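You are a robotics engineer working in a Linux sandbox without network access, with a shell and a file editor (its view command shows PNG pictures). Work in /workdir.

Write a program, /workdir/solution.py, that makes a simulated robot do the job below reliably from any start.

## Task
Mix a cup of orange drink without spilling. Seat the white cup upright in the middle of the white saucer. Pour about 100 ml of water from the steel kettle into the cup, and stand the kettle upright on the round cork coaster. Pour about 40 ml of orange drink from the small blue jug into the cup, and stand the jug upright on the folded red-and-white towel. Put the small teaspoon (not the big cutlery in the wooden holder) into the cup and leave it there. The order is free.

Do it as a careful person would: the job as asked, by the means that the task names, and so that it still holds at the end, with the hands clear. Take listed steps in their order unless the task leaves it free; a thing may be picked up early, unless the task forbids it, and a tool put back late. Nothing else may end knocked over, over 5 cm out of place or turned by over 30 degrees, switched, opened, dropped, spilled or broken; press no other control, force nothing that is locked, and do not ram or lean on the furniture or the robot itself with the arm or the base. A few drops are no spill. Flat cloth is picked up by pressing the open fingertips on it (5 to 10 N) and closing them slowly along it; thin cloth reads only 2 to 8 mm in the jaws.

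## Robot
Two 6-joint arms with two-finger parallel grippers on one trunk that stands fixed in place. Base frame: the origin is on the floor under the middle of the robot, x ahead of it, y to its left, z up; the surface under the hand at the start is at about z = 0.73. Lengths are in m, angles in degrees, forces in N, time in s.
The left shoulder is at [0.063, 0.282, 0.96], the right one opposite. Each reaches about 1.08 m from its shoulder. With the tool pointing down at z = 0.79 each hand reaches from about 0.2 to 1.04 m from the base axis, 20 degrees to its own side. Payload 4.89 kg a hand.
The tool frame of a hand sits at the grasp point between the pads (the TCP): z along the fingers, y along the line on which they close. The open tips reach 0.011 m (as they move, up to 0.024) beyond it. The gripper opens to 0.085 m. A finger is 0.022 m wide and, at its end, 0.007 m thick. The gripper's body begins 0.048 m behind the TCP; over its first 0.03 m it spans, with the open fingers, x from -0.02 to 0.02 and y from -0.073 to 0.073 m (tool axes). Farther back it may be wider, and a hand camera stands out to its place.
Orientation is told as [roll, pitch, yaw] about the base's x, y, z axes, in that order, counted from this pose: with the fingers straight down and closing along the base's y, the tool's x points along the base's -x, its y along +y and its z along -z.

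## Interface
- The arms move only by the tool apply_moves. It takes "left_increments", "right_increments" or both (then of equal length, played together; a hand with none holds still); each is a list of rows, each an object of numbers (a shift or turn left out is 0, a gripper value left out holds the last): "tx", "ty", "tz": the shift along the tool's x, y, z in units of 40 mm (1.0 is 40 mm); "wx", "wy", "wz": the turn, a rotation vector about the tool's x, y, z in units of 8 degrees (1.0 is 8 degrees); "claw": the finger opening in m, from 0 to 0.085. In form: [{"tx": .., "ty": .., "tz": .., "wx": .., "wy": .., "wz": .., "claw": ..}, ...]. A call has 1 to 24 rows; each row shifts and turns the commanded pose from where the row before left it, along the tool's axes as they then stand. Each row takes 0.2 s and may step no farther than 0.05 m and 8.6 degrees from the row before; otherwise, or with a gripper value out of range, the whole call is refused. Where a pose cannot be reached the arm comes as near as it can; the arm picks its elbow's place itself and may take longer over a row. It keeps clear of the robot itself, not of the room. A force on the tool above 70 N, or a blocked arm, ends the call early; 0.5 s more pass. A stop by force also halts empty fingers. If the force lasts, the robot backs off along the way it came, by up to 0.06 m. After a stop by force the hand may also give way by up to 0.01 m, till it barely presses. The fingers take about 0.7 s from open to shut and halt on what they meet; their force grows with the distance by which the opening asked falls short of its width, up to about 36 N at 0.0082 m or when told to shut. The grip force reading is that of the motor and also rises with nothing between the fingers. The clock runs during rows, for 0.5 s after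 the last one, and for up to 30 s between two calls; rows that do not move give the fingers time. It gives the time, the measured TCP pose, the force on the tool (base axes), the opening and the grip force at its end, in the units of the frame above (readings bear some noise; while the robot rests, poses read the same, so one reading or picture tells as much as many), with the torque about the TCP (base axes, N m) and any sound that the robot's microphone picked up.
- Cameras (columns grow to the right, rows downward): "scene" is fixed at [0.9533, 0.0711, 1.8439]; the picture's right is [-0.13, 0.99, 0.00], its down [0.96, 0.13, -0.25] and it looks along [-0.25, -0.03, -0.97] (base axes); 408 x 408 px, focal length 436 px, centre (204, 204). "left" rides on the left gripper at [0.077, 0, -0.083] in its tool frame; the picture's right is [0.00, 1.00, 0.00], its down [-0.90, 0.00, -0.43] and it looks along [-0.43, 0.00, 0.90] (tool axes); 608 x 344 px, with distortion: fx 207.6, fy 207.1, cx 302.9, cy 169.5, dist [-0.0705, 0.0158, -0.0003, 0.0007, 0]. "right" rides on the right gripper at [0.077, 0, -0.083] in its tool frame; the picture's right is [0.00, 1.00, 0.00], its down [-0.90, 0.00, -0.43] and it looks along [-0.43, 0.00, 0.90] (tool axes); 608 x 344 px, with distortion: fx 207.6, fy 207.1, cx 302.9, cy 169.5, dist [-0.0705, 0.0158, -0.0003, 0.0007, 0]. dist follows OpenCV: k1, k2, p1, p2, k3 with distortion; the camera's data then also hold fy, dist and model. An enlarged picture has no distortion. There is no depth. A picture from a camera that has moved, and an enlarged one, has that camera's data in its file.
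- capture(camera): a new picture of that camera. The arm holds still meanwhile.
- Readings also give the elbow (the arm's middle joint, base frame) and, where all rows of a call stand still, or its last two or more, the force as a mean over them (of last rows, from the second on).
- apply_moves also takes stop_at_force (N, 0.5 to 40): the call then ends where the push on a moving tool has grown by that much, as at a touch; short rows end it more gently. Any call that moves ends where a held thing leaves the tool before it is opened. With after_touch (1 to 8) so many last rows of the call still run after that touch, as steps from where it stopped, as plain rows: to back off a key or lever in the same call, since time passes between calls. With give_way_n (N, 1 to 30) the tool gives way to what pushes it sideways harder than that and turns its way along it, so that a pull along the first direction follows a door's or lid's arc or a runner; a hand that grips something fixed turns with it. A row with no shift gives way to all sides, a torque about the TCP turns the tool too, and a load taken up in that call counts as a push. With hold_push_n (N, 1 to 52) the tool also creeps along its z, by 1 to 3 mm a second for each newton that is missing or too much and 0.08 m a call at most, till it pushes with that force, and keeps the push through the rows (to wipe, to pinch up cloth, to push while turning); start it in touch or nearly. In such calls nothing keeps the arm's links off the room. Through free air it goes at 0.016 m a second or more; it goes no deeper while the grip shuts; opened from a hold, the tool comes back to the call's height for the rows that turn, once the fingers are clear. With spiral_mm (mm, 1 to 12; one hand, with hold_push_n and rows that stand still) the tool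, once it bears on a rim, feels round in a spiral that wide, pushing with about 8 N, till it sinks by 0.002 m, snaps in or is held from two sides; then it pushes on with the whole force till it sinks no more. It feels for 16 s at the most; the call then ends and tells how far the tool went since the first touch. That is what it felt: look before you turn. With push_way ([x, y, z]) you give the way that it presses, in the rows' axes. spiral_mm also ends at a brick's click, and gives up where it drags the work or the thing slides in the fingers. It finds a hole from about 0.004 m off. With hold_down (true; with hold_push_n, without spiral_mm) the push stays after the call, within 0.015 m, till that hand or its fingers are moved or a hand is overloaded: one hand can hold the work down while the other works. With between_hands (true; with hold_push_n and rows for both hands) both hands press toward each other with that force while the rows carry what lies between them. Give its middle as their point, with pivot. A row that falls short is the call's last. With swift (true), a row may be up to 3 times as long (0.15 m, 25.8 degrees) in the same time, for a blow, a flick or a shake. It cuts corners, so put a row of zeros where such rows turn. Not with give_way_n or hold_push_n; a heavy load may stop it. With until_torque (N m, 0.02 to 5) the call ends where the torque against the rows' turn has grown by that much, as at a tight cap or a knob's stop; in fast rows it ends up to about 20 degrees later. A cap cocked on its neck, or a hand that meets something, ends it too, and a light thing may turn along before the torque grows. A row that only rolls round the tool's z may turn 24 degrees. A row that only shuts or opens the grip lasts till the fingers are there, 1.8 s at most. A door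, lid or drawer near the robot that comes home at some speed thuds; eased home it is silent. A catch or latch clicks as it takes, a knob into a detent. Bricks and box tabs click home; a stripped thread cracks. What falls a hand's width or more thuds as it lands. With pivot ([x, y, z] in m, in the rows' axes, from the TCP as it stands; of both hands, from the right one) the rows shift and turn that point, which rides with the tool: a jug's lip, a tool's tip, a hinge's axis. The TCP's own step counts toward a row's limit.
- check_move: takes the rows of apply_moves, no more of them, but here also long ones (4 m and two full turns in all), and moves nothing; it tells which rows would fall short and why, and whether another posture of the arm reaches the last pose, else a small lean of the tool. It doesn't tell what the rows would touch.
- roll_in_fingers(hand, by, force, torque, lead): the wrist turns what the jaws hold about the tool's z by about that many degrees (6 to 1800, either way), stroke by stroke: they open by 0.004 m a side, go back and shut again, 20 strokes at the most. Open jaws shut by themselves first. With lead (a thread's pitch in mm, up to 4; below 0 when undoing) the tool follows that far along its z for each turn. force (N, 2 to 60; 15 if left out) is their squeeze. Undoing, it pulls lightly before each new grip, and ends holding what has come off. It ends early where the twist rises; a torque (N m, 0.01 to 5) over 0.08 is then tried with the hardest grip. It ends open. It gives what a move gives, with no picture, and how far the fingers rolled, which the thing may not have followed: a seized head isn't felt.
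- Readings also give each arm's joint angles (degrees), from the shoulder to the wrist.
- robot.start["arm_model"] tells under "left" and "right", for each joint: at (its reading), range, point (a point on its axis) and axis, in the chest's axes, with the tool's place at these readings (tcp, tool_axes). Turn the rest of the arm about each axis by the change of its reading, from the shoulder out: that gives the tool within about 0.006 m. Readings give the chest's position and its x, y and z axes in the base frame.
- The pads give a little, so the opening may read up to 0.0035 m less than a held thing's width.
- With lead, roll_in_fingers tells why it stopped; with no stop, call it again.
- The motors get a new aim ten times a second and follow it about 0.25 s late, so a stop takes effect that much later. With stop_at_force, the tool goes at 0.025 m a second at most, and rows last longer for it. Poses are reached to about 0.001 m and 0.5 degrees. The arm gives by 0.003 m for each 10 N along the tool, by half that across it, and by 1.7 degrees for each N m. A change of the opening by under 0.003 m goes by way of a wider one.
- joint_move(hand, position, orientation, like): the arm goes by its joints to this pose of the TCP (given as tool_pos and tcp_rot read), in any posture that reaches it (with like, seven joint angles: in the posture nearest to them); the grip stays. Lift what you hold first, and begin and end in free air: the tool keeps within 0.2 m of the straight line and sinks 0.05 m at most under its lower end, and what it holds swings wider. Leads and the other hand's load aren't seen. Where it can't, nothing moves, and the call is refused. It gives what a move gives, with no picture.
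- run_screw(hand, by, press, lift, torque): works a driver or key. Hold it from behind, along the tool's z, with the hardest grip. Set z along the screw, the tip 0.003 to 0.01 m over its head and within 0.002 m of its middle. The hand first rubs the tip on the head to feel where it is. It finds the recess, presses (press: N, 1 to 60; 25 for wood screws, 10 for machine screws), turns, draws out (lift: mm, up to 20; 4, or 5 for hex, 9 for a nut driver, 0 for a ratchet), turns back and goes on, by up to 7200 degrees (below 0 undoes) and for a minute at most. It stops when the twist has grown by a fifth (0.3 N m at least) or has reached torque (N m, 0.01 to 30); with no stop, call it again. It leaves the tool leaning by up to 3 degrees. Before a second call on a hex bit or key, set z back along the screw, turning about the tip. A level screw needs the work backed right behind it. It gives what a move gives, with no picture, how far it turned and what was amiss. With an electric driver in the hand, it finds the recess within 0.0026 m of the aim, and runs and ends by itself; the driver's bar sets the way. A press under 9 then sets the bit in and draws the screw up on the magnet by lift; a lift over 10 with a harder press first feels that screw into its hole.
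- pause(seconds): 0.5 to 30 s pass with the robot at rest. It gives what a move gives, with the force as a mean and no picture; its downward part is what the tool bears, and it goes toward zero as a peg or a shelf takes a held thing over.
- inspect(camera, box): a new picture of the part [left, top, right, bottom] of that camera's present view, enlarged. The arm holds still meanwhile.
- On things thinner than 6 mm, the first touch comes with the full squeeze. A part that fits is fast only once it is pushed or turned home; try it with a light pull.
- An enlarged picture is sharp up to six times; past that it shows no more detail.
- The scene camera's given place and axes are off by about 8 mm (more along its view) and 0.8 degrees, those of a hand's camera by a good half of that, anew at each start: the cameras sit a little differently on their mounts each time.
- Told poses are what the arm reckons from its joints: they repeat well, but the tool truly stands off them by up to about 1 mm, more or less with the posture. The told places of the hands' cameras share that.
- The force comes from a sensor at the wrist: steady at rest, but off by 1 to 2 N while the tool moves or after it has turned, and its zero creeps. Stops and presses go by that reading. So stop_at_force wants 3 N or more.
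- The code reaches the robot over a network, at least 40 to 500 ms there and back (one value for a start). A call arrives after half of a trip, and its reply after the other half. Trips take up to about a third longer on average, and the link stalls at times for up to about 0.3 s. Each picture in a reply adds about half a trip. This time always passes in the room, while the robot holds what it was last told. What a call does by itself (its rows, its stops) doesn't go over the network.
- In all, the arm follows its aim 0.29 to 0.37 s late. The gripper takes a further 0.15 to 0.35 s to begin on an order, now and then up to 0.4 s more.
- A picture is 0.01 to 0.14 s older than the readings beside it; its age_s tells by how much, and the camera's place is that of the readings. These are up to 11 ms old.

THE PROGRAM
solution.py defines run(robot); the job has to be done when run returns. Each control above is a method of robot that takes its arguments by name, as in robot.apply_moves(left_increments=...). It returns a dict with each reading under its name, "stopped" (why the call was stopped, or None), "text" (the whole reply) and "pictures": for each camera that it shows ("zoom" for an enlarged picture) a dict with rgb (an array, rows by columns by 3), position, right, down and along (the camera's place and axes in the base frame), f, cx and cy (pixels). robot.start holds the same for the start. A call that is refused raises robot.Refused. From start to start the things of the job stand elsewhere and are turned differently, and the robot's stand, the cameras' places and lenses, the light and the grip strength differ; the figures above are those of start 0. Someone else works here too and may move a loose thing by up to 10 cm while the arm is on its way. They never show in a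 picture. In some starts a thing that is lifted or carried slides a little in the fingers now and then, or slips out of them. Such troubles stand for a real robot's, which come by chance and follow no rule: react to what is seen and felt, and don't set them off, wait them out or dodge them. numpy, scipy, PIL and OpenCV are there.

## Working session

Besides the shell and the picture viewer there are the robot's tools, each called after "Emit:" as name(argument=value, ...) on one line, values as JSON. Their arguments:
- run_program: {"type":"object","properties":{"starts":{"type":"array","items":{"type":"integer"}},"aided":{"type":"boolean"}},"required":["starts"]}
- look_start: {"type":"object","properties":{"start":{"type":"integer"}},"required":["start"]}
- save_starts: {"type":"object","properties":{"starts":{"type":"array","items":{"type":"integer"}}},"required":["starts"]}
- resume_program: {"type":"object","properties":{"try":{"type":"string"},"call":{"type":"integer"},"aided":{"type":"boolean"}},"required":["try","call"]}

Start 0 reads:
time_s: 0.0
left_tool_pos: [0.5673, 0.2975, 1.0864]
left_tcp_rot: [-0.1, -0.2, 0.1]
left_ft_force: [0.0, 0.0, 0.0]
left_moment: [0.0, 0.0, 0.0]
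left_grip_width: 0.0852
left_finger_force: 0.1
left_joint angles: [-1.4, 2.1, 0.0, 96.2, 98.4, 89.9, -1.3]
left_elbow: [0.0761, 0.413, 1.3851]
right_tool_pos: [0.5349, -0.1681, 1.1248]
right_tcp_rot: [0.0, 0.0, 0.0]
right_ft_force: [0.0, 0.0, 0.0]
right_moment: [0.0, 0.0, 0.0]
right_grip_width: 0.0852
right_finger_force: 0.1
right_joint angles: [13.5, 3.9, 0.0, 88.6, 92.5, 90.0, 13.5]
right_elbow: [0.086, -0.406, 1.3841]
chest position: [-0.0001, -0.0001, 0.96]
chest axes: [[1.0, 0.0, 0.0], [0.0, 1.0, 0.0], [0.0, 0.0, 1.0]]
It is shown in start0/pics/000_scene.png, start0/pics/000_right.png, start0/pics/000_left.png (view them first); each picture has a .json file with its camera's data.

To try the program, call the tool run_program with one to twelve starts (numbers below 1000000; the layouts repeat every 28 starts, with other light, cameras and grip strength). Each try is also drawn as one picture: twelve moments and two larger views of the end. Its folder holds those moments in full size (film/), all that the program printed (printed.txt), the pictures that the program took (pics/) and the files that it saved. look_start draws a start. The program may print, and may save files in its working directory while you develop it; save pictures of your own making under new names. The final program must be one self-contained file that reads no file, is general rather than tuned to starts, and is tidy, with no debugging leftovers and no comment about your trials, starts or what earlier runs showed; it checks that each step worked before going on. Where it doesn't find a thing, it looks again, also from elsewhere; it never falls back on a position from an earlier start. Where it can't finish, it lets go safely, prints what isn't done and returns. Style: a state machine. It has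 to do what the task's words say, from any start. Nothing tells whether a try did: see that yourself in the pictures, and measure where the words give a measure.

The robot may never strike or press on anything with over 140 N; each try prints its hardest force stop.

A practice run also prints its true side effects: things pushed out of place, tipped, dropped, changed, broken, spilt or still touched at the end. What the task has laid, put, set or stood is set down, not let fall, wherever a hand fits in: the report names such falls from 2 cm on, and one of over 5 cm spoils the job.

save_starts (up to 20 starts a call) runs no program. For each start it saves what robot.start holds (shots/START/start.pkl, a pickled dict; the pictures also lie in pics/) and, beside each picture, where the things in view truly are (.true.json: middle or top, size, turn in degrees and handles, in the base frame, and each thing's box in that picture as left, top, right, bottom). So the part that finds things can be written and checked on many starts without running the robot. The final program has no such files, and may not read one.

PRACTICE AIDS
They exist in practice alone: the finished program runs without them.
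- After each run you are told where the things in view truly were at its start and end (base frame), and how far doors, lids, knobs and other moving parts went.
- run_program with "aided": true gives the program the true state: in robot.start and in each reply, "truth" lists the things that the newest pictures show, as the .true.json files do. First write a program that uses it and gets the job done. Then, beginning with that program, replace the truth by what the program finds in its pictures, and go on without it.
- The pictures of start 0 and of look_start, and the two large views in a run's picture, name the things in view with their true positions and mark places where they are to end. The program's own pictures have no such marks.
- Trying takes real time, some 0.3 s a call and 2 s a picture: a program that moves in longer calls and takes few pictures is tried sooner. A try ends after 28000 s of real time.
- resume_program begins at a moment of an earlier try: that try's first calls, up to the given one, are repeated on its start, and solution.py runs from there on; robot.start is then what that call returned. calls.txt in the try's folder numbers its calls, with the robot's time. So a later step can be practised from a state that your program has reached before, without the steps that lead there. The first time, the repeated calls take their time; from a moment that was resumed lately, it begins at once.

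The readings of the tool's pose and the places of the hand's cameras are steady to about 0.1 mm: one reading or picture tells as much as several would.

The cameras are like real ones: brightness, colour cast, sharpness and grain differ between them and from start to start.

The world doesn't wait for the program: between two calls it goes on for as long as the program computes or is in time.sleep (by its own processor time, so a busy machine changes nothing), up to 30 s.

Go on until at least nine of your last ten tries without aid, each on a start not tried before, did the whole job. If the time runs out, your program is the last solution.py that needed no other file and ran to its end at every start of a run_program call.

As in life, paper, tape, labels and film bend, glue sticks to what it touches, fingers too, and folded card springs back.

```bash
cd /workdir; ls -laR . | head -60; cat start0/pics/*.json; nproc; free -g; python3 -c "import cv2, scipy, numpy, sys; print(cv2.__version__, scipy.__version__, numpy.__version__, sys.version)"; pip list 2>/dev/null
```

```text
.:
total 16
drwxr-xr-x  4 agent agent 4096 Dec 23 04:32 .
drwxr-xr-x 22 root  root  4096 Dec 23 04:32 ..
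drwxr-xr-x  2 agent agent 4096 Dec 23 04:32 pics
drwxr-xr-x  3 agent agent 4096 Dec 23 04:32 start0

./pics:
total 8
drwxr-xr-x 2 agent agent 4096 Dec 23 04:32 .
drwxr-xr-x 4 agent agent 4096 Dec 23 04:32 ..

./start0:
total 12
drwxr-xr-x 3 agent agent 4096 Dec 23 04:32 .
drwxr-xr-x 4 agent agent 4096 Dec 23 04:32 ..
drwxr-xr-x 2 agent agent 4096 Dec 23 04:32 pics

./start0/pics:
total 788
drwxr-xr-x 2 agent agent   4096 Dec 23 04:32 .
drwxr-xr-x 3 agent agent   4096 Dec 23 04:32 ..
-rw-r--r-- 1 agent agent    273 Jan  1  1970 000_left.json
-rw-r--r-- 1 agent agent 249935 Jan  1  1970 000_left.png
-rw-r--r-- 1 agent agent    276 Jan  1  1970 000_right.json
-rw-r--r-- 1 agent agent 286449 Jan  1  1970 000_right.png
-rw-r--r-- 1 agent agent    197 Jan  1  1970 000_scene.json
-rw-r--r-- 1 agent agent 244043 Jan  1  1970 000_scene.png
{"position": [0.4899, 0.298, 1.1698], "right": [-0.0018, 1.0, -0.0032], "down": [0.9008, 0.003, 0.4342], "along": [0.4342, -0.002, -0.9008], "f": 207.6, "cx": 302.9, "cy": 169.5, "fy": 207.1, "dist": [-0.0705, 0.0158, -0.0003, 0.0007, 0], "model": "radial", "age_s": 0.034}{"position": [0.4585, -0.168, 1.2084], "right": [-0.0004, 1.0, -0.0005], "down": [0.9018, 0.0005, 0.4322], "along": [0.4322, -0.0003, -0.9018], "f": 207.6, "cx": 302.9, "cy": 169.5, "fy": 207.1, "dist": [-0.0705, 0.0158, -0.0003, 0.0007, 0], "model": "radial", "age_s": 0.028}{"position": [0.9533, 0.0711, 1.8439], "right": [-0.1309, 0.9914, 0.0], "down": [0.9601, 0.1268, -0.2491], "along": [-0.247, -0.0326, -0.9685], "f": 435.6, "cx": 204.0, "cy": 204.0, "age_s": 0.039}2
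               total        used        free      shared  buff/cache   available
Mem:               3           0           3           0           0           3
Swap:              0           0           0
4.12.0 1.16.1 2.3.5 3.13.15 (main, Aug  5 2026, 12:25:43) [GCC 15.3.0]
```

View /workdir/start0/pics/000_scene.png

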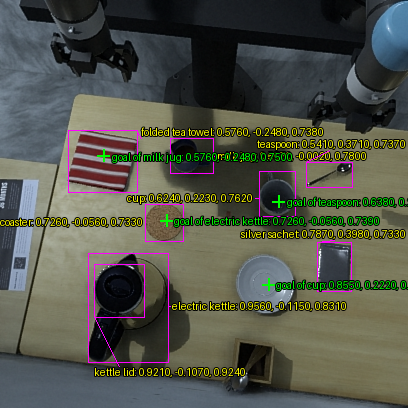

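View /workdir/start0/pics/000_right.png

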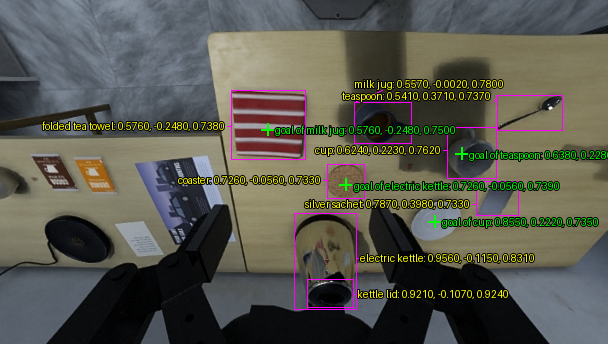

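View /workdir/start0/pics/000_left.png

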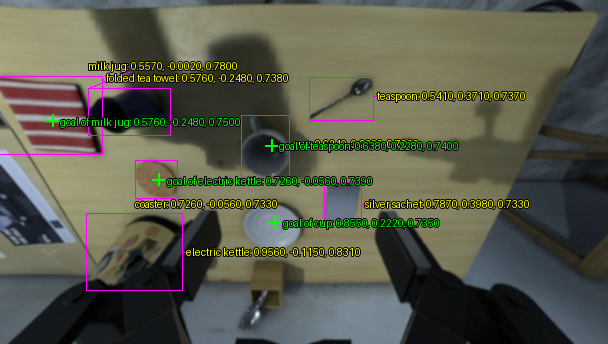

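Emit:
save_starts(starts=[0,1,2,3,4,5,6,7,8,9,10,11,12,13,14,15,16,17,18,19])

```text
shots/0: start.pkl, pics/000_scene.true.json, pics/000_right.true.json, pics/000_left.true.json
shots/1: start.pkl, pics/000_scene.true.json, pics/000_right.true.json, pics/000_left.true.json
shots/2: start.pkl, pics/000_scene.true.json, pics/000_right.true.json, pics/000_left.true.json
shots/3: start.pkl, pics/000_scene.true.json, pics/000_right.true.json, pics/000_left.true.json
shots/4: start.pkl, pics/000_scene.true.json, pics/000_right.true.json, pics/000_left.true.json
shots/5: start.pkl, pics/000_scene.true.json, pics/000_right.true.json, pics/000_left.true.json
shots/6: start.pkl, pics/000_scene.true.json, pics/000_right.true.json, pics/000_left.true.json
shots/7: start.pkl, pics/000_scene.true.json, pics/000_right.true.json, pics/000_left.true.json
shots/8: start.pkl, pics/000_scene.true.json, pics/000_right.true.json, pics/000_left.true.json
shots/9: start.pkl, pics/000_scene.true.json, pics/000_right.true.json, pics/000_left.true.json
shots/10: start.pkl, pics/000_scene.true.json, pics/000_right.true.json, pics/000_left.true.json
shots/11: start.pkl, pics/000_scene.true.json, pics/000_right.true.json, pics/000_left.true.json
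shots/12: start.pkl, pics/000_scene.true.json, pics/000_right.true.json, pics/000_left.true.json
shots/13: start.pkl, pics/000_scene.true.json, pics/000_right.true.json, pics/000_left.true.json
shots/14: start.pkl, pics/000_scene.true.json, pics/000_right.true.json, pics/000_left.true.json
shots/15: start.pkl, pics/000_scene.true.json, pics/000_right.true.json, pics/000_left.true.json
shots/16: start.pkl, pics/000_scene.true.json, pics/000_right.true.json, pics/000_left.true.json
shots/17: start.pkl, pics/000_scene.true.json, pics/000_right.true.json, pics/000_left.true.json
shots/18: start.pkl, pics/000_scene.true.json, pics/000_right.true.json, pics/000_left.true.json
shots/19: start.pkl, pics/000_scene.true.json, pics/000_right.true.json, pics/000_left.true.json
```

```bash
cd /workdir; ls shots/0 shots/0/pics; cat shots/0/pics/000_scene.true.json; echo; python3 -c "
import pickle
d=pickle.load(open('shots/0/start.pkl','rb'))
for k,v in d.items():
    if k=='pictures':
        for c,p in v.items(): print(c,{a:(b.shape if hasattr(b,'shape') else b) for a,b in p.items()})
    else: print(k,':',v)
"
```

```text
shots/0:
pics
start.pkl

shots/0/pics:
000_left.json
000_left.png
000_left.true.json
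000_right.json
000_right.png
000_right.true.json
000_scene.json
000_scene.png
000_scene.true.json
{"time_s": 0.0, "things": [{"name": "cup", "centre": [0.624, 0.223, 0.762], "size": [0.122, 0.092, 0.064], "yaw": -161.0, "tilt": 0, "foot_top_z": [0.73, 0.794], "box": [259, 171, 295, 216]}, {"name": "saucer", "top": [0.855, 0.222, 0.735], "size": [0.075, 0.075], "yaw": -155.0}, {"name": "electric kettle", "centre": [0.956, -0.115, 0.831], "size": [0.247, 0.174, 0.203], "yaw": -12.0, "tilt": 0, "foot_top_z": [0.73, 0.933], "handles": [[1.062, -0.137, 0.845]], "box": [88, 253, 168, 362]}, {"name": "coaster", "centre": [0.726, -0.056, 0.733], "size": [0.1, 0.1, 0.006], "yaw": 135.0, "tilt": 0, "foot_top_z": [0.73, 0.736], "box": [145, 204, 183, 241]}, {"name": "milk jug", "centre": [0.557, -0.002, 0.78], "size": [0.115, 0.075, 0.1], "yaw": 82.0, "tilt": 0, "foot_top_z": [0.73, 0.83], "handles": [[0.564, 0.051, 0.794]], "box": [170, 138, 213, 173]}, {"name": "folded tea towel", "centre": [0.576, -0.248, 0.738], "size": [0.158, 0.164, 0.017], "yaw": 176.0, "tilt": 0, "foot_top_z": [0.729, 0.747], "box": [68, 130, 137, 192]}, {"name": "teaspoon", "centre": [0.541, 0.371, 0.737], "size": [0.14, 0.029, 0.014], "yaw": 123.0, "tilt": 0, "foot_top_z": [0.73, 0.744], "handles": [[0.552, 0.355, 0.737]], "box": [306, 162, 352, 187]}, {"name": "silver sachet", "centre": [0.787, 0.398, 0.733], "corners": [[0.845, 0.357, 0.732], [0.846, 0.437, 0.732], [0.729, 0.439, 0.733], [0.728, 0.359, 0.732]], "top_z": 0.737, "box": [317, 242, 351, 291]}, {"name": "kettle lid", "centre": [0.921, -0.107, 0.924], "handles": [[0.922, -0.107, 0.935]], "moves": "turns", "axis": [0.21, 0.98, 0.0], "pivot": [0.973, -0.118, 0.925], "now": -0.0, "shut_open": [0.0, 82.0], "box": [94, 264, 144, 317]}]}
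stopped : None
text : time_s: 0.0
left_tool_pos: [0.5673, 0.2975, 1.0864]
left_tcp_rot: [-0.1, -0.2, 0.1]
left_ft_force: [0.0, 0.0, 0.0]
left_moment: [0.0, 0.0, 0.0]
left_grip_width: 0.0852
left_finger_force: 0.1
left_joint angles: [-1.4, 2.1, 0.0, 96.2, 98.4, 89.9, -1.3]
left_elbow: [0.0761, 0.413, 1.3851]
right_tool_pos: [0.5349, -0.1681, 1.1248]
right_tcp_rot: [0.0, 0.0, 0.0]
right_ft_force: [0.0, 0.0, 0.0]
right_moment: [0.0, 0.0, 0.0]
right_grip_width: 0.0852
right_finger_force: 0.1
right_joint angles: [13.5, 3.9, 0.0, 88.6, 92.5, 90.0, 13.5]
right_elbow: [0.086, -0.406, 1.3841]
chest position: [-0.0001, -0.0001, 0.96]
chest axes: [[1.0, 0.0, 0.0], [0.0, 1.0, 0.0], [0.0, 0.0, 1.0]]
time_s : 0.0
left_tool_pos : [0.5673, 0.2975, 1.0864]
left_tcp_rot : [-0.1, -0.2, 0.1]
left_ft_force : [0.0, 0.0, 0.0]
left_moment : [0.0, 0.0, 0.0]
left_grip_width : 0.0852
left_finger_force : 0.1
left_joint angles : [-1.4, 2.1, 0.0, 96.2, 98.4, 89.9, -1.3]
left_elbow : [0.0761, 0.413, 1.3851]
right_tool_pos : [0.5349, -0.1681, 1.1248]
right_tcp_rot : [0.0, 0.0, 0.0]
right_ft_force : [0.0, 0.0, 0.0]
right_moment : [0.0, 0.0, 0.0]
right_grip_width : 0.0852
right_finger_force : 0.1
right_joint angles : [13.5, 3.9, 0.0, 88.6, 92.5, 90.0, 13.5]
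right_elbow : [0.086, -0.406, 1.3841]
chest position : [-0.0001, -0.0001, 0.96]
chest axes : [[1.0, 0.0, 0.0], [0.0, 1.0, 0.0], [0.0, 0.0, 1.0]]
scene {'position': (3,), 'right': (3,), 'down': (3,), 'along': (3,), 'f': 435.6, 'cx': 204.0, 'cy': 204.0, 'age_s': 0.039, 'rgb': (408, 408, 3)}
right {'position': (3,), 'right': (3,), 'down': (3,), 'along': (3,), 'f': 207.6, 'cx': 302.9, 'cy': 169.5, 'fy': 207.1, 'dist': (5,), 'model': 'radial', 'age_s': 0.028, 'rgb': (344, 608, 3)}
left {'position': (3,), 'right': (3,), 'down': (3,), 'along': (3,), 'f': 207.6, 'cx': 302.9, 'cy': 169.5, 'fy': 207.1, 'dist': (5,), 'model': 'radial', 'age_s': 0.034, 'rgb': (344, 608, 3)}
arm_model : {'left': {'at': [-1.37, 2.11, 0.0, 96.16, 98.42, 89.85, -1.3], 'range': [[-170.0, 170.0], [-95.0, 112.0], [0.0, 0.0], [2.0, 164.0], [-66.0, 273.0], [-170.0, 170.0], [-175.0, 175.0]], 'point': [[0.06, 0.42, 0.0], [0.0633, 0.282, 0.0], [0.0633, 0.282, 0.0], [0.0758, 0.4134, 0.4247], [0.4637, 0.4227, 0.3683], [0.4667, 0.2957, 0.3683], [0.5669, 0.2979, 0.2686]], 'axis': [[0.0, 0.0, -1.0], [-0.024, 0.9997, 0.0], [0.0, 0.0, 0.0], [-0.024, 0.9997, 0.0], [0.024, -0.9997, 0.0], [0.9997, 0.024, 0.0026], [-0.0027, 0.0026, 1.0]], 'slides': [False, False, False, False, False, False, False], 'tcp': [0.5673, 0.2975, 0.1265], 'tool_axes': [[-1.0, -0.0013, -0.0027], [-0.0013, 1.0, -0.0026], [0.0027, -0.0026, -1.0]]}, 'right': {'at': [13.51, 3.89, 0.0, 88.62, 92.53, 90.0, 13.51], 'range': [[-170.0, 170.0], [-95.0, 112.0], [0.0, 0.0], [2.0, 164.0], [-66.0, 273.0], [-170.0, 170.0], [-175.0, 175.0]], 'point': [[0.06, -0.42, 0.0], [0.0278, -0.2858, 0.0], [0.0278, -0.2858, 0.0], [0.0864, -0.4065, 0.424], [0.4672, -0.315, 0.4068], [0.4375, -0.1915, 0.4068], [0.5348, -0.1682, 0.3068]], 'axis': [[0.0, 0.0, 1.0], [-0.2335, 0.9723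, 0.0], [0.0, 0.0, 0.0], [-0.2335, 0.9723, 0.0], [0.2335, -0.9723, 0.0], [-0.9723, -0.2335, -0.0003], [0.0003, 0.0, -1.0]], 'slides': [False, False, False, False, False, False, False], 'tcp': [0.5348, -0.1682, 0.1648], 'tool_axes': [[-1.0, 0.0001, -0.0003], [0.0001, 1.0, 0.0], [0.0003, 0.0, -1.0]]}}
```

Emit:
save_starts(starts=[20,21,22,23,24,25,26,27,28,29,30,31,32,33,34,35,36,37,38,39])

```text
shots/20: start.pkl, pics/000_scene.true.json, pics/000_right.true.json, pics/000_left.true.json
shots/21: start.pkl, pics/000_scene.true.json, pics/000_right.true.json, pics/000_left.true.json
shots/22: start.pkl, pics/000_scene.true.json, pics/000_right.true.json, pics/000_left.true.json
shots/23: start.pkl, pics/000_scene.true.json, pics/000_right.true.json, pics/000_left.true.json
shots/24: start.pkl, pics/000_scene.true.json, pics/000_right.true.json, pics/000_left.true.json
shots/25: start.pkl, pics/000_scene.true.json, pics/000_right.true.json, pics/000_left.true.json
shots/26: start.pkl, pics/000_scene.true.json, pics/000_right.true.json, pics/000_left.true.json
shots/27: start.pkl, pics/000_scene.true.json, pics/000_right.true.json, pics/000_left.true.json
shots/28: start.pkl, pics/000_scene.true.json, pics/000_right.true.json, pics/000_left.true.json
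shots/29: start.pkl, pics/000_scene.true.json, pics/000_right.true.json, pics/000_left.true.json
shots/30: start.pkl, pics/000_scene.true.json, pics/000_right.true.json, pics/000_left.true.json
shots/31: start.pkl, pics/000_scene.true.json, pics/000_right.true.json, pics/000_left.true.json
shots/32: start.pkl, pics/000_scene.true.json, pics/000_right.true.json, pics/000_left.true.json
shots/33: start.pkl, pics/000_scene.true.json, pics/000_right.true.json, pics/000_left.true.json
shots/34: start.pkl, pics/000_scene.true.json, pics/000_right.true.json, pics/000_left.true.json
shots/35: start.pkl, pics/000_scene.true.json, pics/000_right.true.json, pics/000_left.true.json
shots/36: start.pkl, pics/000_scene.true.json, pics/000_right.true.json, pics/000_left.true.json
shots/37: start.pkl, pics/000_scene.true.json, pics/000_right.true.json, pics/000_left.true.json
shots/38: start.pkl, pics/000_scene.true.json, pics/000_right.true.json, pics/000_left.true.json
shots/39: start.pkl, pics/000_scene.true.json, pics/000_right.true.json, pics/000_left.true.json
```

```bash
cd /workdir; mkdir -p my; cat > my/sheet.py <<'E'
import pickle, numpy as np, cv2, sys
ims=[]
for s in range(28):
    d=pickle.load(open(f'shots/{s}/start.pkl','rb'))
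    im=d['pictures']['scene']['rgb'].copy()
    cv2.putText(im,str(s),(5,20),0,0.7,(255,255,0),2)
    ims.append(im)
for k in range(3):
    sub=ims[k*12:(k+1)*12]
    while len(sub)<12: sub.append(np.zeros_like(ims[0]))
    cv2.imwrite(f'my/sheet{k}.png',np.vstack([np.hstack(sub[r*4:r*4+4]) for r in range(3)])[...,::-1])
E
python3 my/sheet.py
```

```text
(no output)
```

View /workdir/my/sheet0.png

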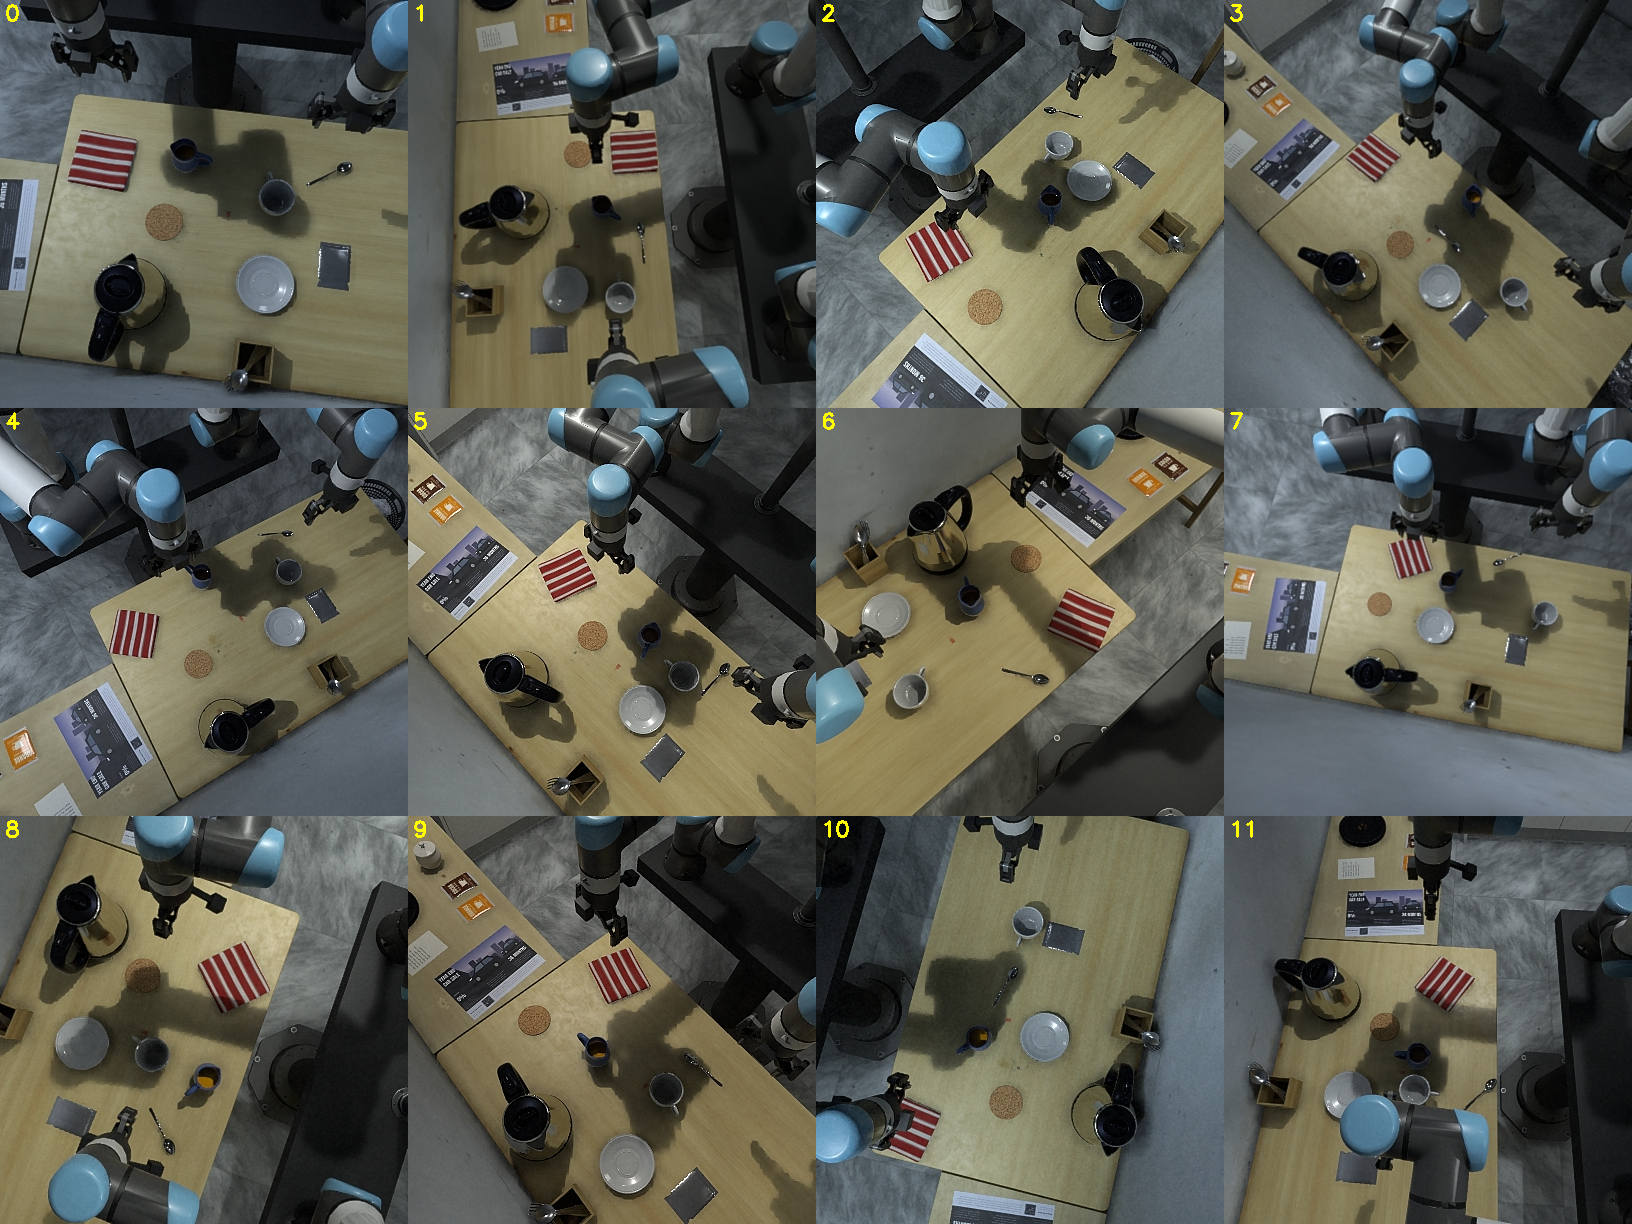

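View /workdir/my/sheet1.png

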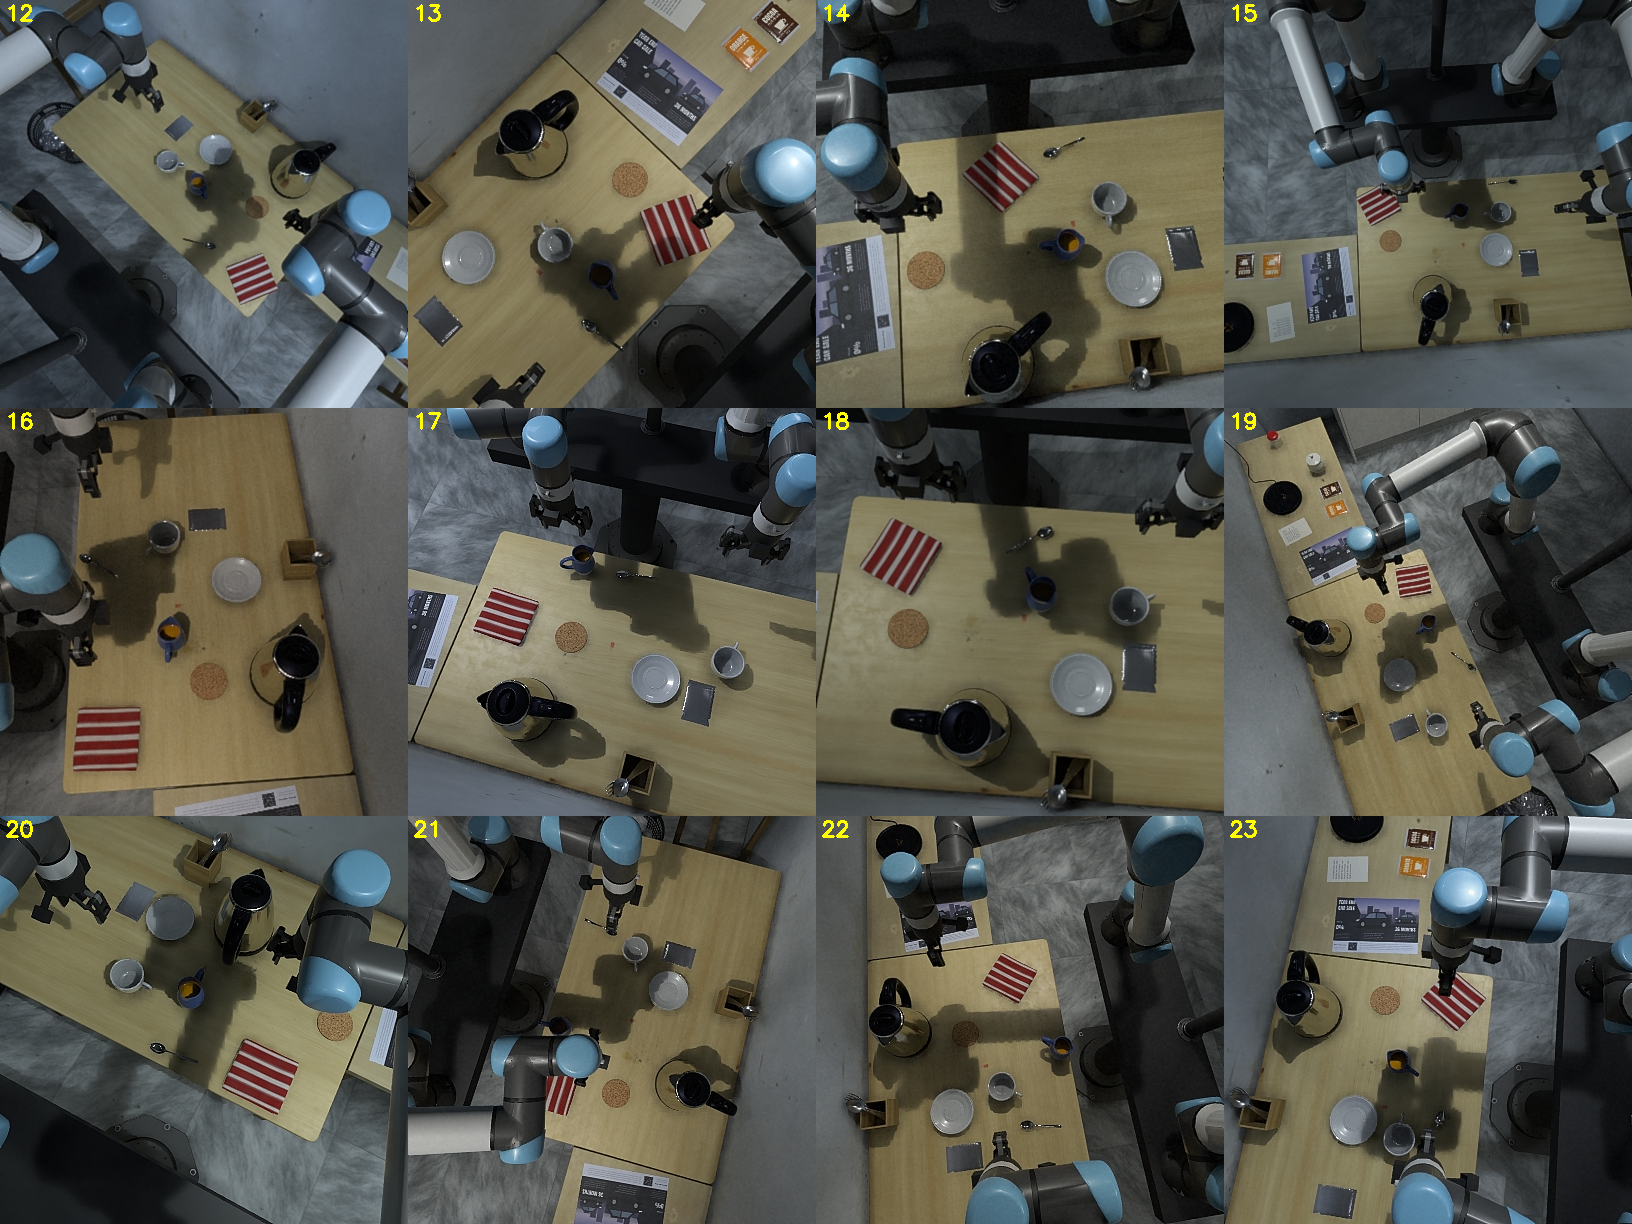

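```bash
cd /workdir; cat > my/tab.py <<'E'
import json,pickle,numpy as np
for s in range(40):
    T={}
    for c in ['left','right','scene']:
        for t in json.load(open(f'shots/{s}/pics/000_{c}.true.json'))['things']: T[t['name']]=t
    o=f'{s:2d} '
    for n in ['cup','saucer','electric kettle','coaster','milk jug','folded tea towel','teaspoon']:
        t=T.get(n)
        if not t: o+=' MISSING'; continue
        p=t.get('centre',t.get('top'))
        o+=f"|{p[0]:.2f} {p[1]:5.2f} {t['yaw']:4.0f}"
    print(o, T['cup']['foot_top_z'], [n for n in T if n not in ['cup','saucer','electric kettle','coaster','milk jug','folded tea towel','teaspoon','kettle lid']])
    if s in (1,2,3,28,29):
        print([ (n,T[n].get('size')) for n in T])
E
python3 my/tab.py
```

```text
 0 |0.62  0.22 -161|0.85  0.22 -155|0.96 -0.12  -12|0.73 -0.06  135|0.56 -0.00   82|0.58 -0.25  176|0.54  0.37  123 [0.73, 0.794] ['silver sachet']
 1 |0.55  0.27  -90|0.73  0.24 -144|0.89 -0.00   14|0.66 -0.21 -160|0.58  0.01  140|0.47 -0.21  -91|0.47  0.11  -90 [0.73, 0.794] ['kettle switch']
[('cup', [0.122, 0.092, 0.064]), ('saucer', [0.146, 0.146, 0.022]), ('electric kettle', [0.247, 0.174, 0.203]), ('coaster', [0.1, 0.1, 0.006]), ('milk jug', [0.115, 0.075, 0.1]), ('folded tea towel', [0.158, 0.164, 0.017]), ('teaspoon', [0.14, 0.029, 0.014]), ('kettle lid', None), ('kettle switch', None)]
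 2 |0.56  0.27  -90|0.70  0.26   85|0.95 -0.01  161|0.73 -0.25  -39|0.68  0.09  -46|0.50 -0.22   74|0.47  0.41 -150 [0.73, 0.794] ['kettle switch', 'silver sachet']
[('cup', [0.122, 0.092, 0.064]), ('saucer', [0.146, 0.146, 0.022]), ('electric kettle', [0.247, 0.174, 0.203]), ('coaster', [0.1, 0.1, 0.006]), ('milk jug', [0.115, 0.075, 0.1]), ('folded tea towel', [0.158, 0.164, 0.017]), ('teaspoon', [0.14, 0.029, 0.014]), ('kettle switch', None), ('silver sachet', None), ('kettle lid', None)]
 3 |0.63  0.41   75|0.77  0.20  -90|0.97 -0.07  -69|0.77 -0.00  109|0.49  0.09   43|0.59 -0.33 -176|0.63  0.11   86 [0.73, 0.794] ['silver sachet']
[('cup', [0.122, 0.092, 0.064]), ('saucer', [0.075, 0.075]), ('electric kettle', [0.247, 0.174, 0.203]), ('coaster', [0.1, 0.1, 0.006]), ('milk jug', [0.115, 0.075, 0.1]), ('folded tea towel', [0.158, 0.164, 0.017]), ('teaspoon', [0.14, 0.029, 0.014]), ('kettle lid', None), ('silver sachet', None)]
 4 |0.61  0.29 -175|0.79  0.18  113|0.97 -0.14   91|0.75 -0.16   83|0.47 -0.01 -152|0.55 -0.30 -127|0.46  0.35   61 [0.73, 0.794] ['silver sachet']
 5 |0.57  0.17  -90|0.73  0.16   87|0.91 -0.15  110|0.67 -0.12  117|0.57  0.03   24|0.57 -0.34   70|0.50  0.27  180 [0.73, 0.794] ['kettle switch', 'silver sachet']
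 6 |0.58  0.27  -60|0.82  0.21  -84|0.90 -0.08  -79|0.70 -0.23   14|0.69 -0.01  -25|0.43 -0.22  113|0.41  0.01 -145 [0.73, 0.794] ['kettle switch', 'car leaflet', 'silver sachet']
 7 |0.65  0.42  -25|0.75  0.01  -63|0.97 -0.14   95|0.70 -0.23  -54|0.57  0.04  138|0.48 -0.14  -64|0.42  0.26  -57 [0.73, 0.794] ['kettle switch']
 8 |0.60  0.10  -22|0.78  0.15  -72|0.86 -0.13   88|0.69 -0.09   12|0.44  0.13   59|0.45 -0.17 -134|0.49  0.30  139 [0.73, 0.794] ['kettle switch', 'silver sachet']
 9 |0.66  0.12   73|0.86  0.18   16|0.97 -0.08 -101|0.81 -0.31 -178|0.74 -0.11  -83|0.50 -0.26  -17|0.53  0.14  -83 [0.73, 0.794] ['kettle switch', 'silver sachet']
10 |0.67  0.34 -102|0.80  0.04 -134|1.02 -0.11   89|0.74 -0.18   70|0.60 -0.03 -131|0.47 -0.32   80|0.65  0.16   73 [0.73, 0.794] ['silver sachet']
11 |0.62  0.12  176|0.84  0.14 -120|0.97 -0.18  -13|0.76 -0.09 -167|0.65  0.02    1|0.56 -0.26  146|0.43  0.12 -135 [0.73, 0.794] ['silver sachet']
12 |0.63  0.23  -54|0.81  0.15  -22|0.97 -0.20  -15|0.74 -0.16  -83|0.63  0.06 -110|0.50 -0.33   63|0.46 -0.08  -62 [0.73, 0.794] ['silver sachet']
13 |0.71 -0.03  -10|0.85  0.16 -147|0.93 -0.22  -95|0.68 -0.30   -4|0.54 -0.06  167|0.50 -0.29   64|0.44  0.06    8 [0.73, 0.794] ['silver sachet']
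14 |0.61  0.20   -7|0.80  0.24 -123|0.94 -0.10  125|0.71 -0.30  149|0.70  0.06  -93|0.47 -0.07  -53|0.40  0.12  -70 [0.73, 0.794] ['silver sachet', 'kettle switch', 'car leaflet']
15 |0.60  0.21  -90|0.77  0.20 -110|0.97 -0.11  -23|0.69 -0.27  -89|0.59  0.03  -72|0.52 -0.31 -155|0.46  0.28   90 [0.73, 0.794] ['silver sachet']
16 |0.64  0.20 -139|0.86  0.07 -163|0.94 -0.25 -103|0.76 -0.21  -90|0.66 -0.12  -98|0.49 -0.34   87|0.45  0.15  146 [0.73, 0.794] ['kettle switch']
17 |0.70  0.40  163|0.80  0.21    2|0.98 -0.10   97|0.74 -0.07   95|0.51 -0.11  -58|0.73 -0.29  176|0.49  0.08  -80 [0.73, 0.794] ['silver sachet', 'kettle switch']
18 |0.64  0.37  118|0.84  0.26   18|0.95 -0.03  -94|0.73 -0.17   -2|0.62  0.14 -146|0.54 -0.22   66|0.48  0.11  123 [0.73, 0.794] ['silver sachet', 'kettle switch']
19 |0.70  0.32  -78|0.77  0.08   50|1.02 -0.23  -48|0.77 -0.24  115|0.58 -0.07   19|0.54 -0.31 -104|0.48  0.14  120 [0.73, 0.794] ['kettle switch']
20 |0.55  0.21  -90|0.78  0.22  177|0.81  0.01 -174|0.70 -0.34  -70|0.60  0.05   -1|0.48 -0.21 -180|0.42  0.02   98 [0.73, 0.794] ['kettle switch', 'silver sachet']
21 |0.58  0.24  -72|0.73  0.15  -90|0.89 -0.17  -12|0.64 -0.26  140|0.38 -0.09 -176|0.42 -0.29  178|0.42  0.32  -12 [0.73, 0.794] ['silver sachet', 'kettle switch']
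22 |0.57  0.10  147|0.76  0.15  -19|0.90 -0.18  -95|0.69 -0.12 -126|0.38 -0.02  -33|0.50 -0.31   52|0.47  0.24  -11 [0.73, 0.794] ['kettle switch', 'silver sachet', 'car leaflet']
23 |0.62  0.13  -90|0.77  0.11  -13|0.96 -0.24  -80|0.73 -0.28  -31|0.64 -0.07  151|0.51 -0.32   54|0.52  0.11 -106 [0.73, 0.794] []
24 |0.64  0.17  164|0.86  0.16  144|0.98 -0.13 -173|0.81 -0.31  -39|0.67  0.00   25|0.60 -0.32  -64|0.45  0.30 -176 [0.73, 0.794] []
25 |0.63  0.36  113|0.64  0.14 -118|0.98 -0.13  -40|0.64 -0.23 -122|0.60 -0.08  -83|0.46 -0.33   -8|0.42  0.03 -109 [0.73, 0.794] ['silver sachet', 'matt spoon', 'wooden cutlery holder', 'matt fork']
26 |0.65  0.15  -93|0.80  0.22    4|0.99 -0.12  132|0.76 -0.12   10|0.42 -0.06  -95|0.55 -0.25   52|0.52  0.25  106 [0.73, 0.794] ['silver sachet', 'kettle switch']
27 |0.59  0.27  -90|0.77  0.27  -94|0.95 -0.07  -75|0.69 -0.04 -145|0.59  0.12   39|0.52 -0.27   50|0.43  0.08   93 [0.73, 0.794] ['kettle switch', 'silver sachet']
28 |0.62  0.22 -161|0.85  0.22 -155|0.96 -0.12  -12|0.73 -0.06  135|0.56 -0.00   82|0.58 -0.25  176|0.54  0.37  123 [0.73, 0.794] ['silver sachet', 'kettle switch']
[('cup', [0.122, 0.092, 0.064]), ('saucer', [0.146, 0.146, 0.022]), ('electric kettle', [0.247, 0.174, 0.203]), ('coaster', [0.1, 0.1, 0.006]), ('milk jug', [0.115, 0.075, 0.1]), ('folded tea towel', [0.158, 0.164, 0.017]), ('teaspoon', [0.14, 0.029, 0.014]), ('silver sachet', None), ('kettle lid', None), ('kettle switch', None)]
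29 |0.55  0.27  -90|0.73  0.24 -144|0.89 -0.00   14|0.66 -0.21 -160|0.58  0.01  140|0.47 -0.21  -91|0.47  0.11  -90 [0.73, 0.794] ['silver sachet', 'kettle switch', 'car leaflet', 'wooden cutlery holder', 'matt spoon']
[('cup', [0.122, 0.092, 0.064]), ('saucer', [0.146, 0.146, 0.022]), ('electric kettle', [0.247, 0.174, 0.203]), ('coaster', [0.1, 0.1, 0.006]), ('milk jug', [0.115, 0.075, 0.1]), ('folded tea towel', [0.158, 0.164, 0.017]), ('teaspoon', [0.14, 0.029, 0.014]), ('silver sachet', None), ('kettle lid', None), ('kettle switch', None), ('car leaflet', None), ('wooden cutlery holder', [0.084, 0.084, 0.092]), ('matt spoon', [0.175, 0.039, 0.018])]
30 |0.56  0.27  -90|0.70  0.26   85|0.95 -0.01  161|0.73 -0.25  -39|0.68  0.09  -46|0.50 -0.22   74|0.47  0.41 -150 [0.73, 0.794] ['kettle switch']
31 |0.63  0.41   75|0.77  0.20  -90|0.97 -0.07  -69|0.77 -0.00  109|0.49  0.09   43|0.59 -0.33 -176|0.63  0.11   86 [0.73, 0.794] ['silver sachet']
32 |0.61  0.29 -175|0.79  0.18  113|0.97 -0.14   91|0.75 -0.16   83|0.47 -0.01 -152|0.55 -0.30 -127|0.46  0.35   61 [0.73, 0.794] ['kettle switch', 'silver sachet']
33 |0.57  0.17  -90|0.73  0.16   87|0.91 -0.15  110|0.67 -0.12  117|0.57  0.03   24|0.57 -0.34   70|0.50  0.27 -180 [0.73, 0.794] ['silver sachet', 'kettle switch']
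34 |0.58  0.27  -60|0.82  0.21  -84|0.90 -0.08  -79|0.70 -0.23   14|0.69 -0.01  -25|0.43 -0.22  113|0.41  0.01 -145 [0.73, 0.794] ['kettle switch', 'silver sachet', 'car leaflet']
35 |0.65  0.42  -25|0.75  0.01  -63|0.97 -0.14   95|0.70 -0.23  -54|0.57  0.04  138|0.48 -0.14  -64|0.42  0.26  -57 [0.73, 0.794] ['kettle switch']
36 |0.60  0.10  -22|0.78  0.15  -72|0.86 -0.13   88|0.69 -0.09   12|0.44  0.13   59|0.45 -0.17 -134|0.49  0.30  139 [0.73, 0.794] ['kettle switch', 'silver sachet']
37 |0.66  0.12   73|0.86  0.18   16|0.97 -0.08 -101|0.81 -0.31 -178|0.74 -0.11  -83|0.50 -0.26  -17|0.53  0.14  -83 [0.73, 0.794] ['kettle switch', 'silver sachet']
38 |0.67  0.34 -102|0.80  0.04 -134|1.02 -0.11   89|0.74 -0.18   70|0.60 -0.03 -131|0.47 -0.32   80|0.65  0.16   73 [0.73, 0.794] ['silver sachet']
39 |0.62  0.12  176|0.84  0.14 -120|0.97 -0.18  -13|0.76 -0.09 -167|0.65  0.02    1|0.56 -0.26  146|0.43  0.12 -135 [0.73, 0.794] ['silver sachet']
```

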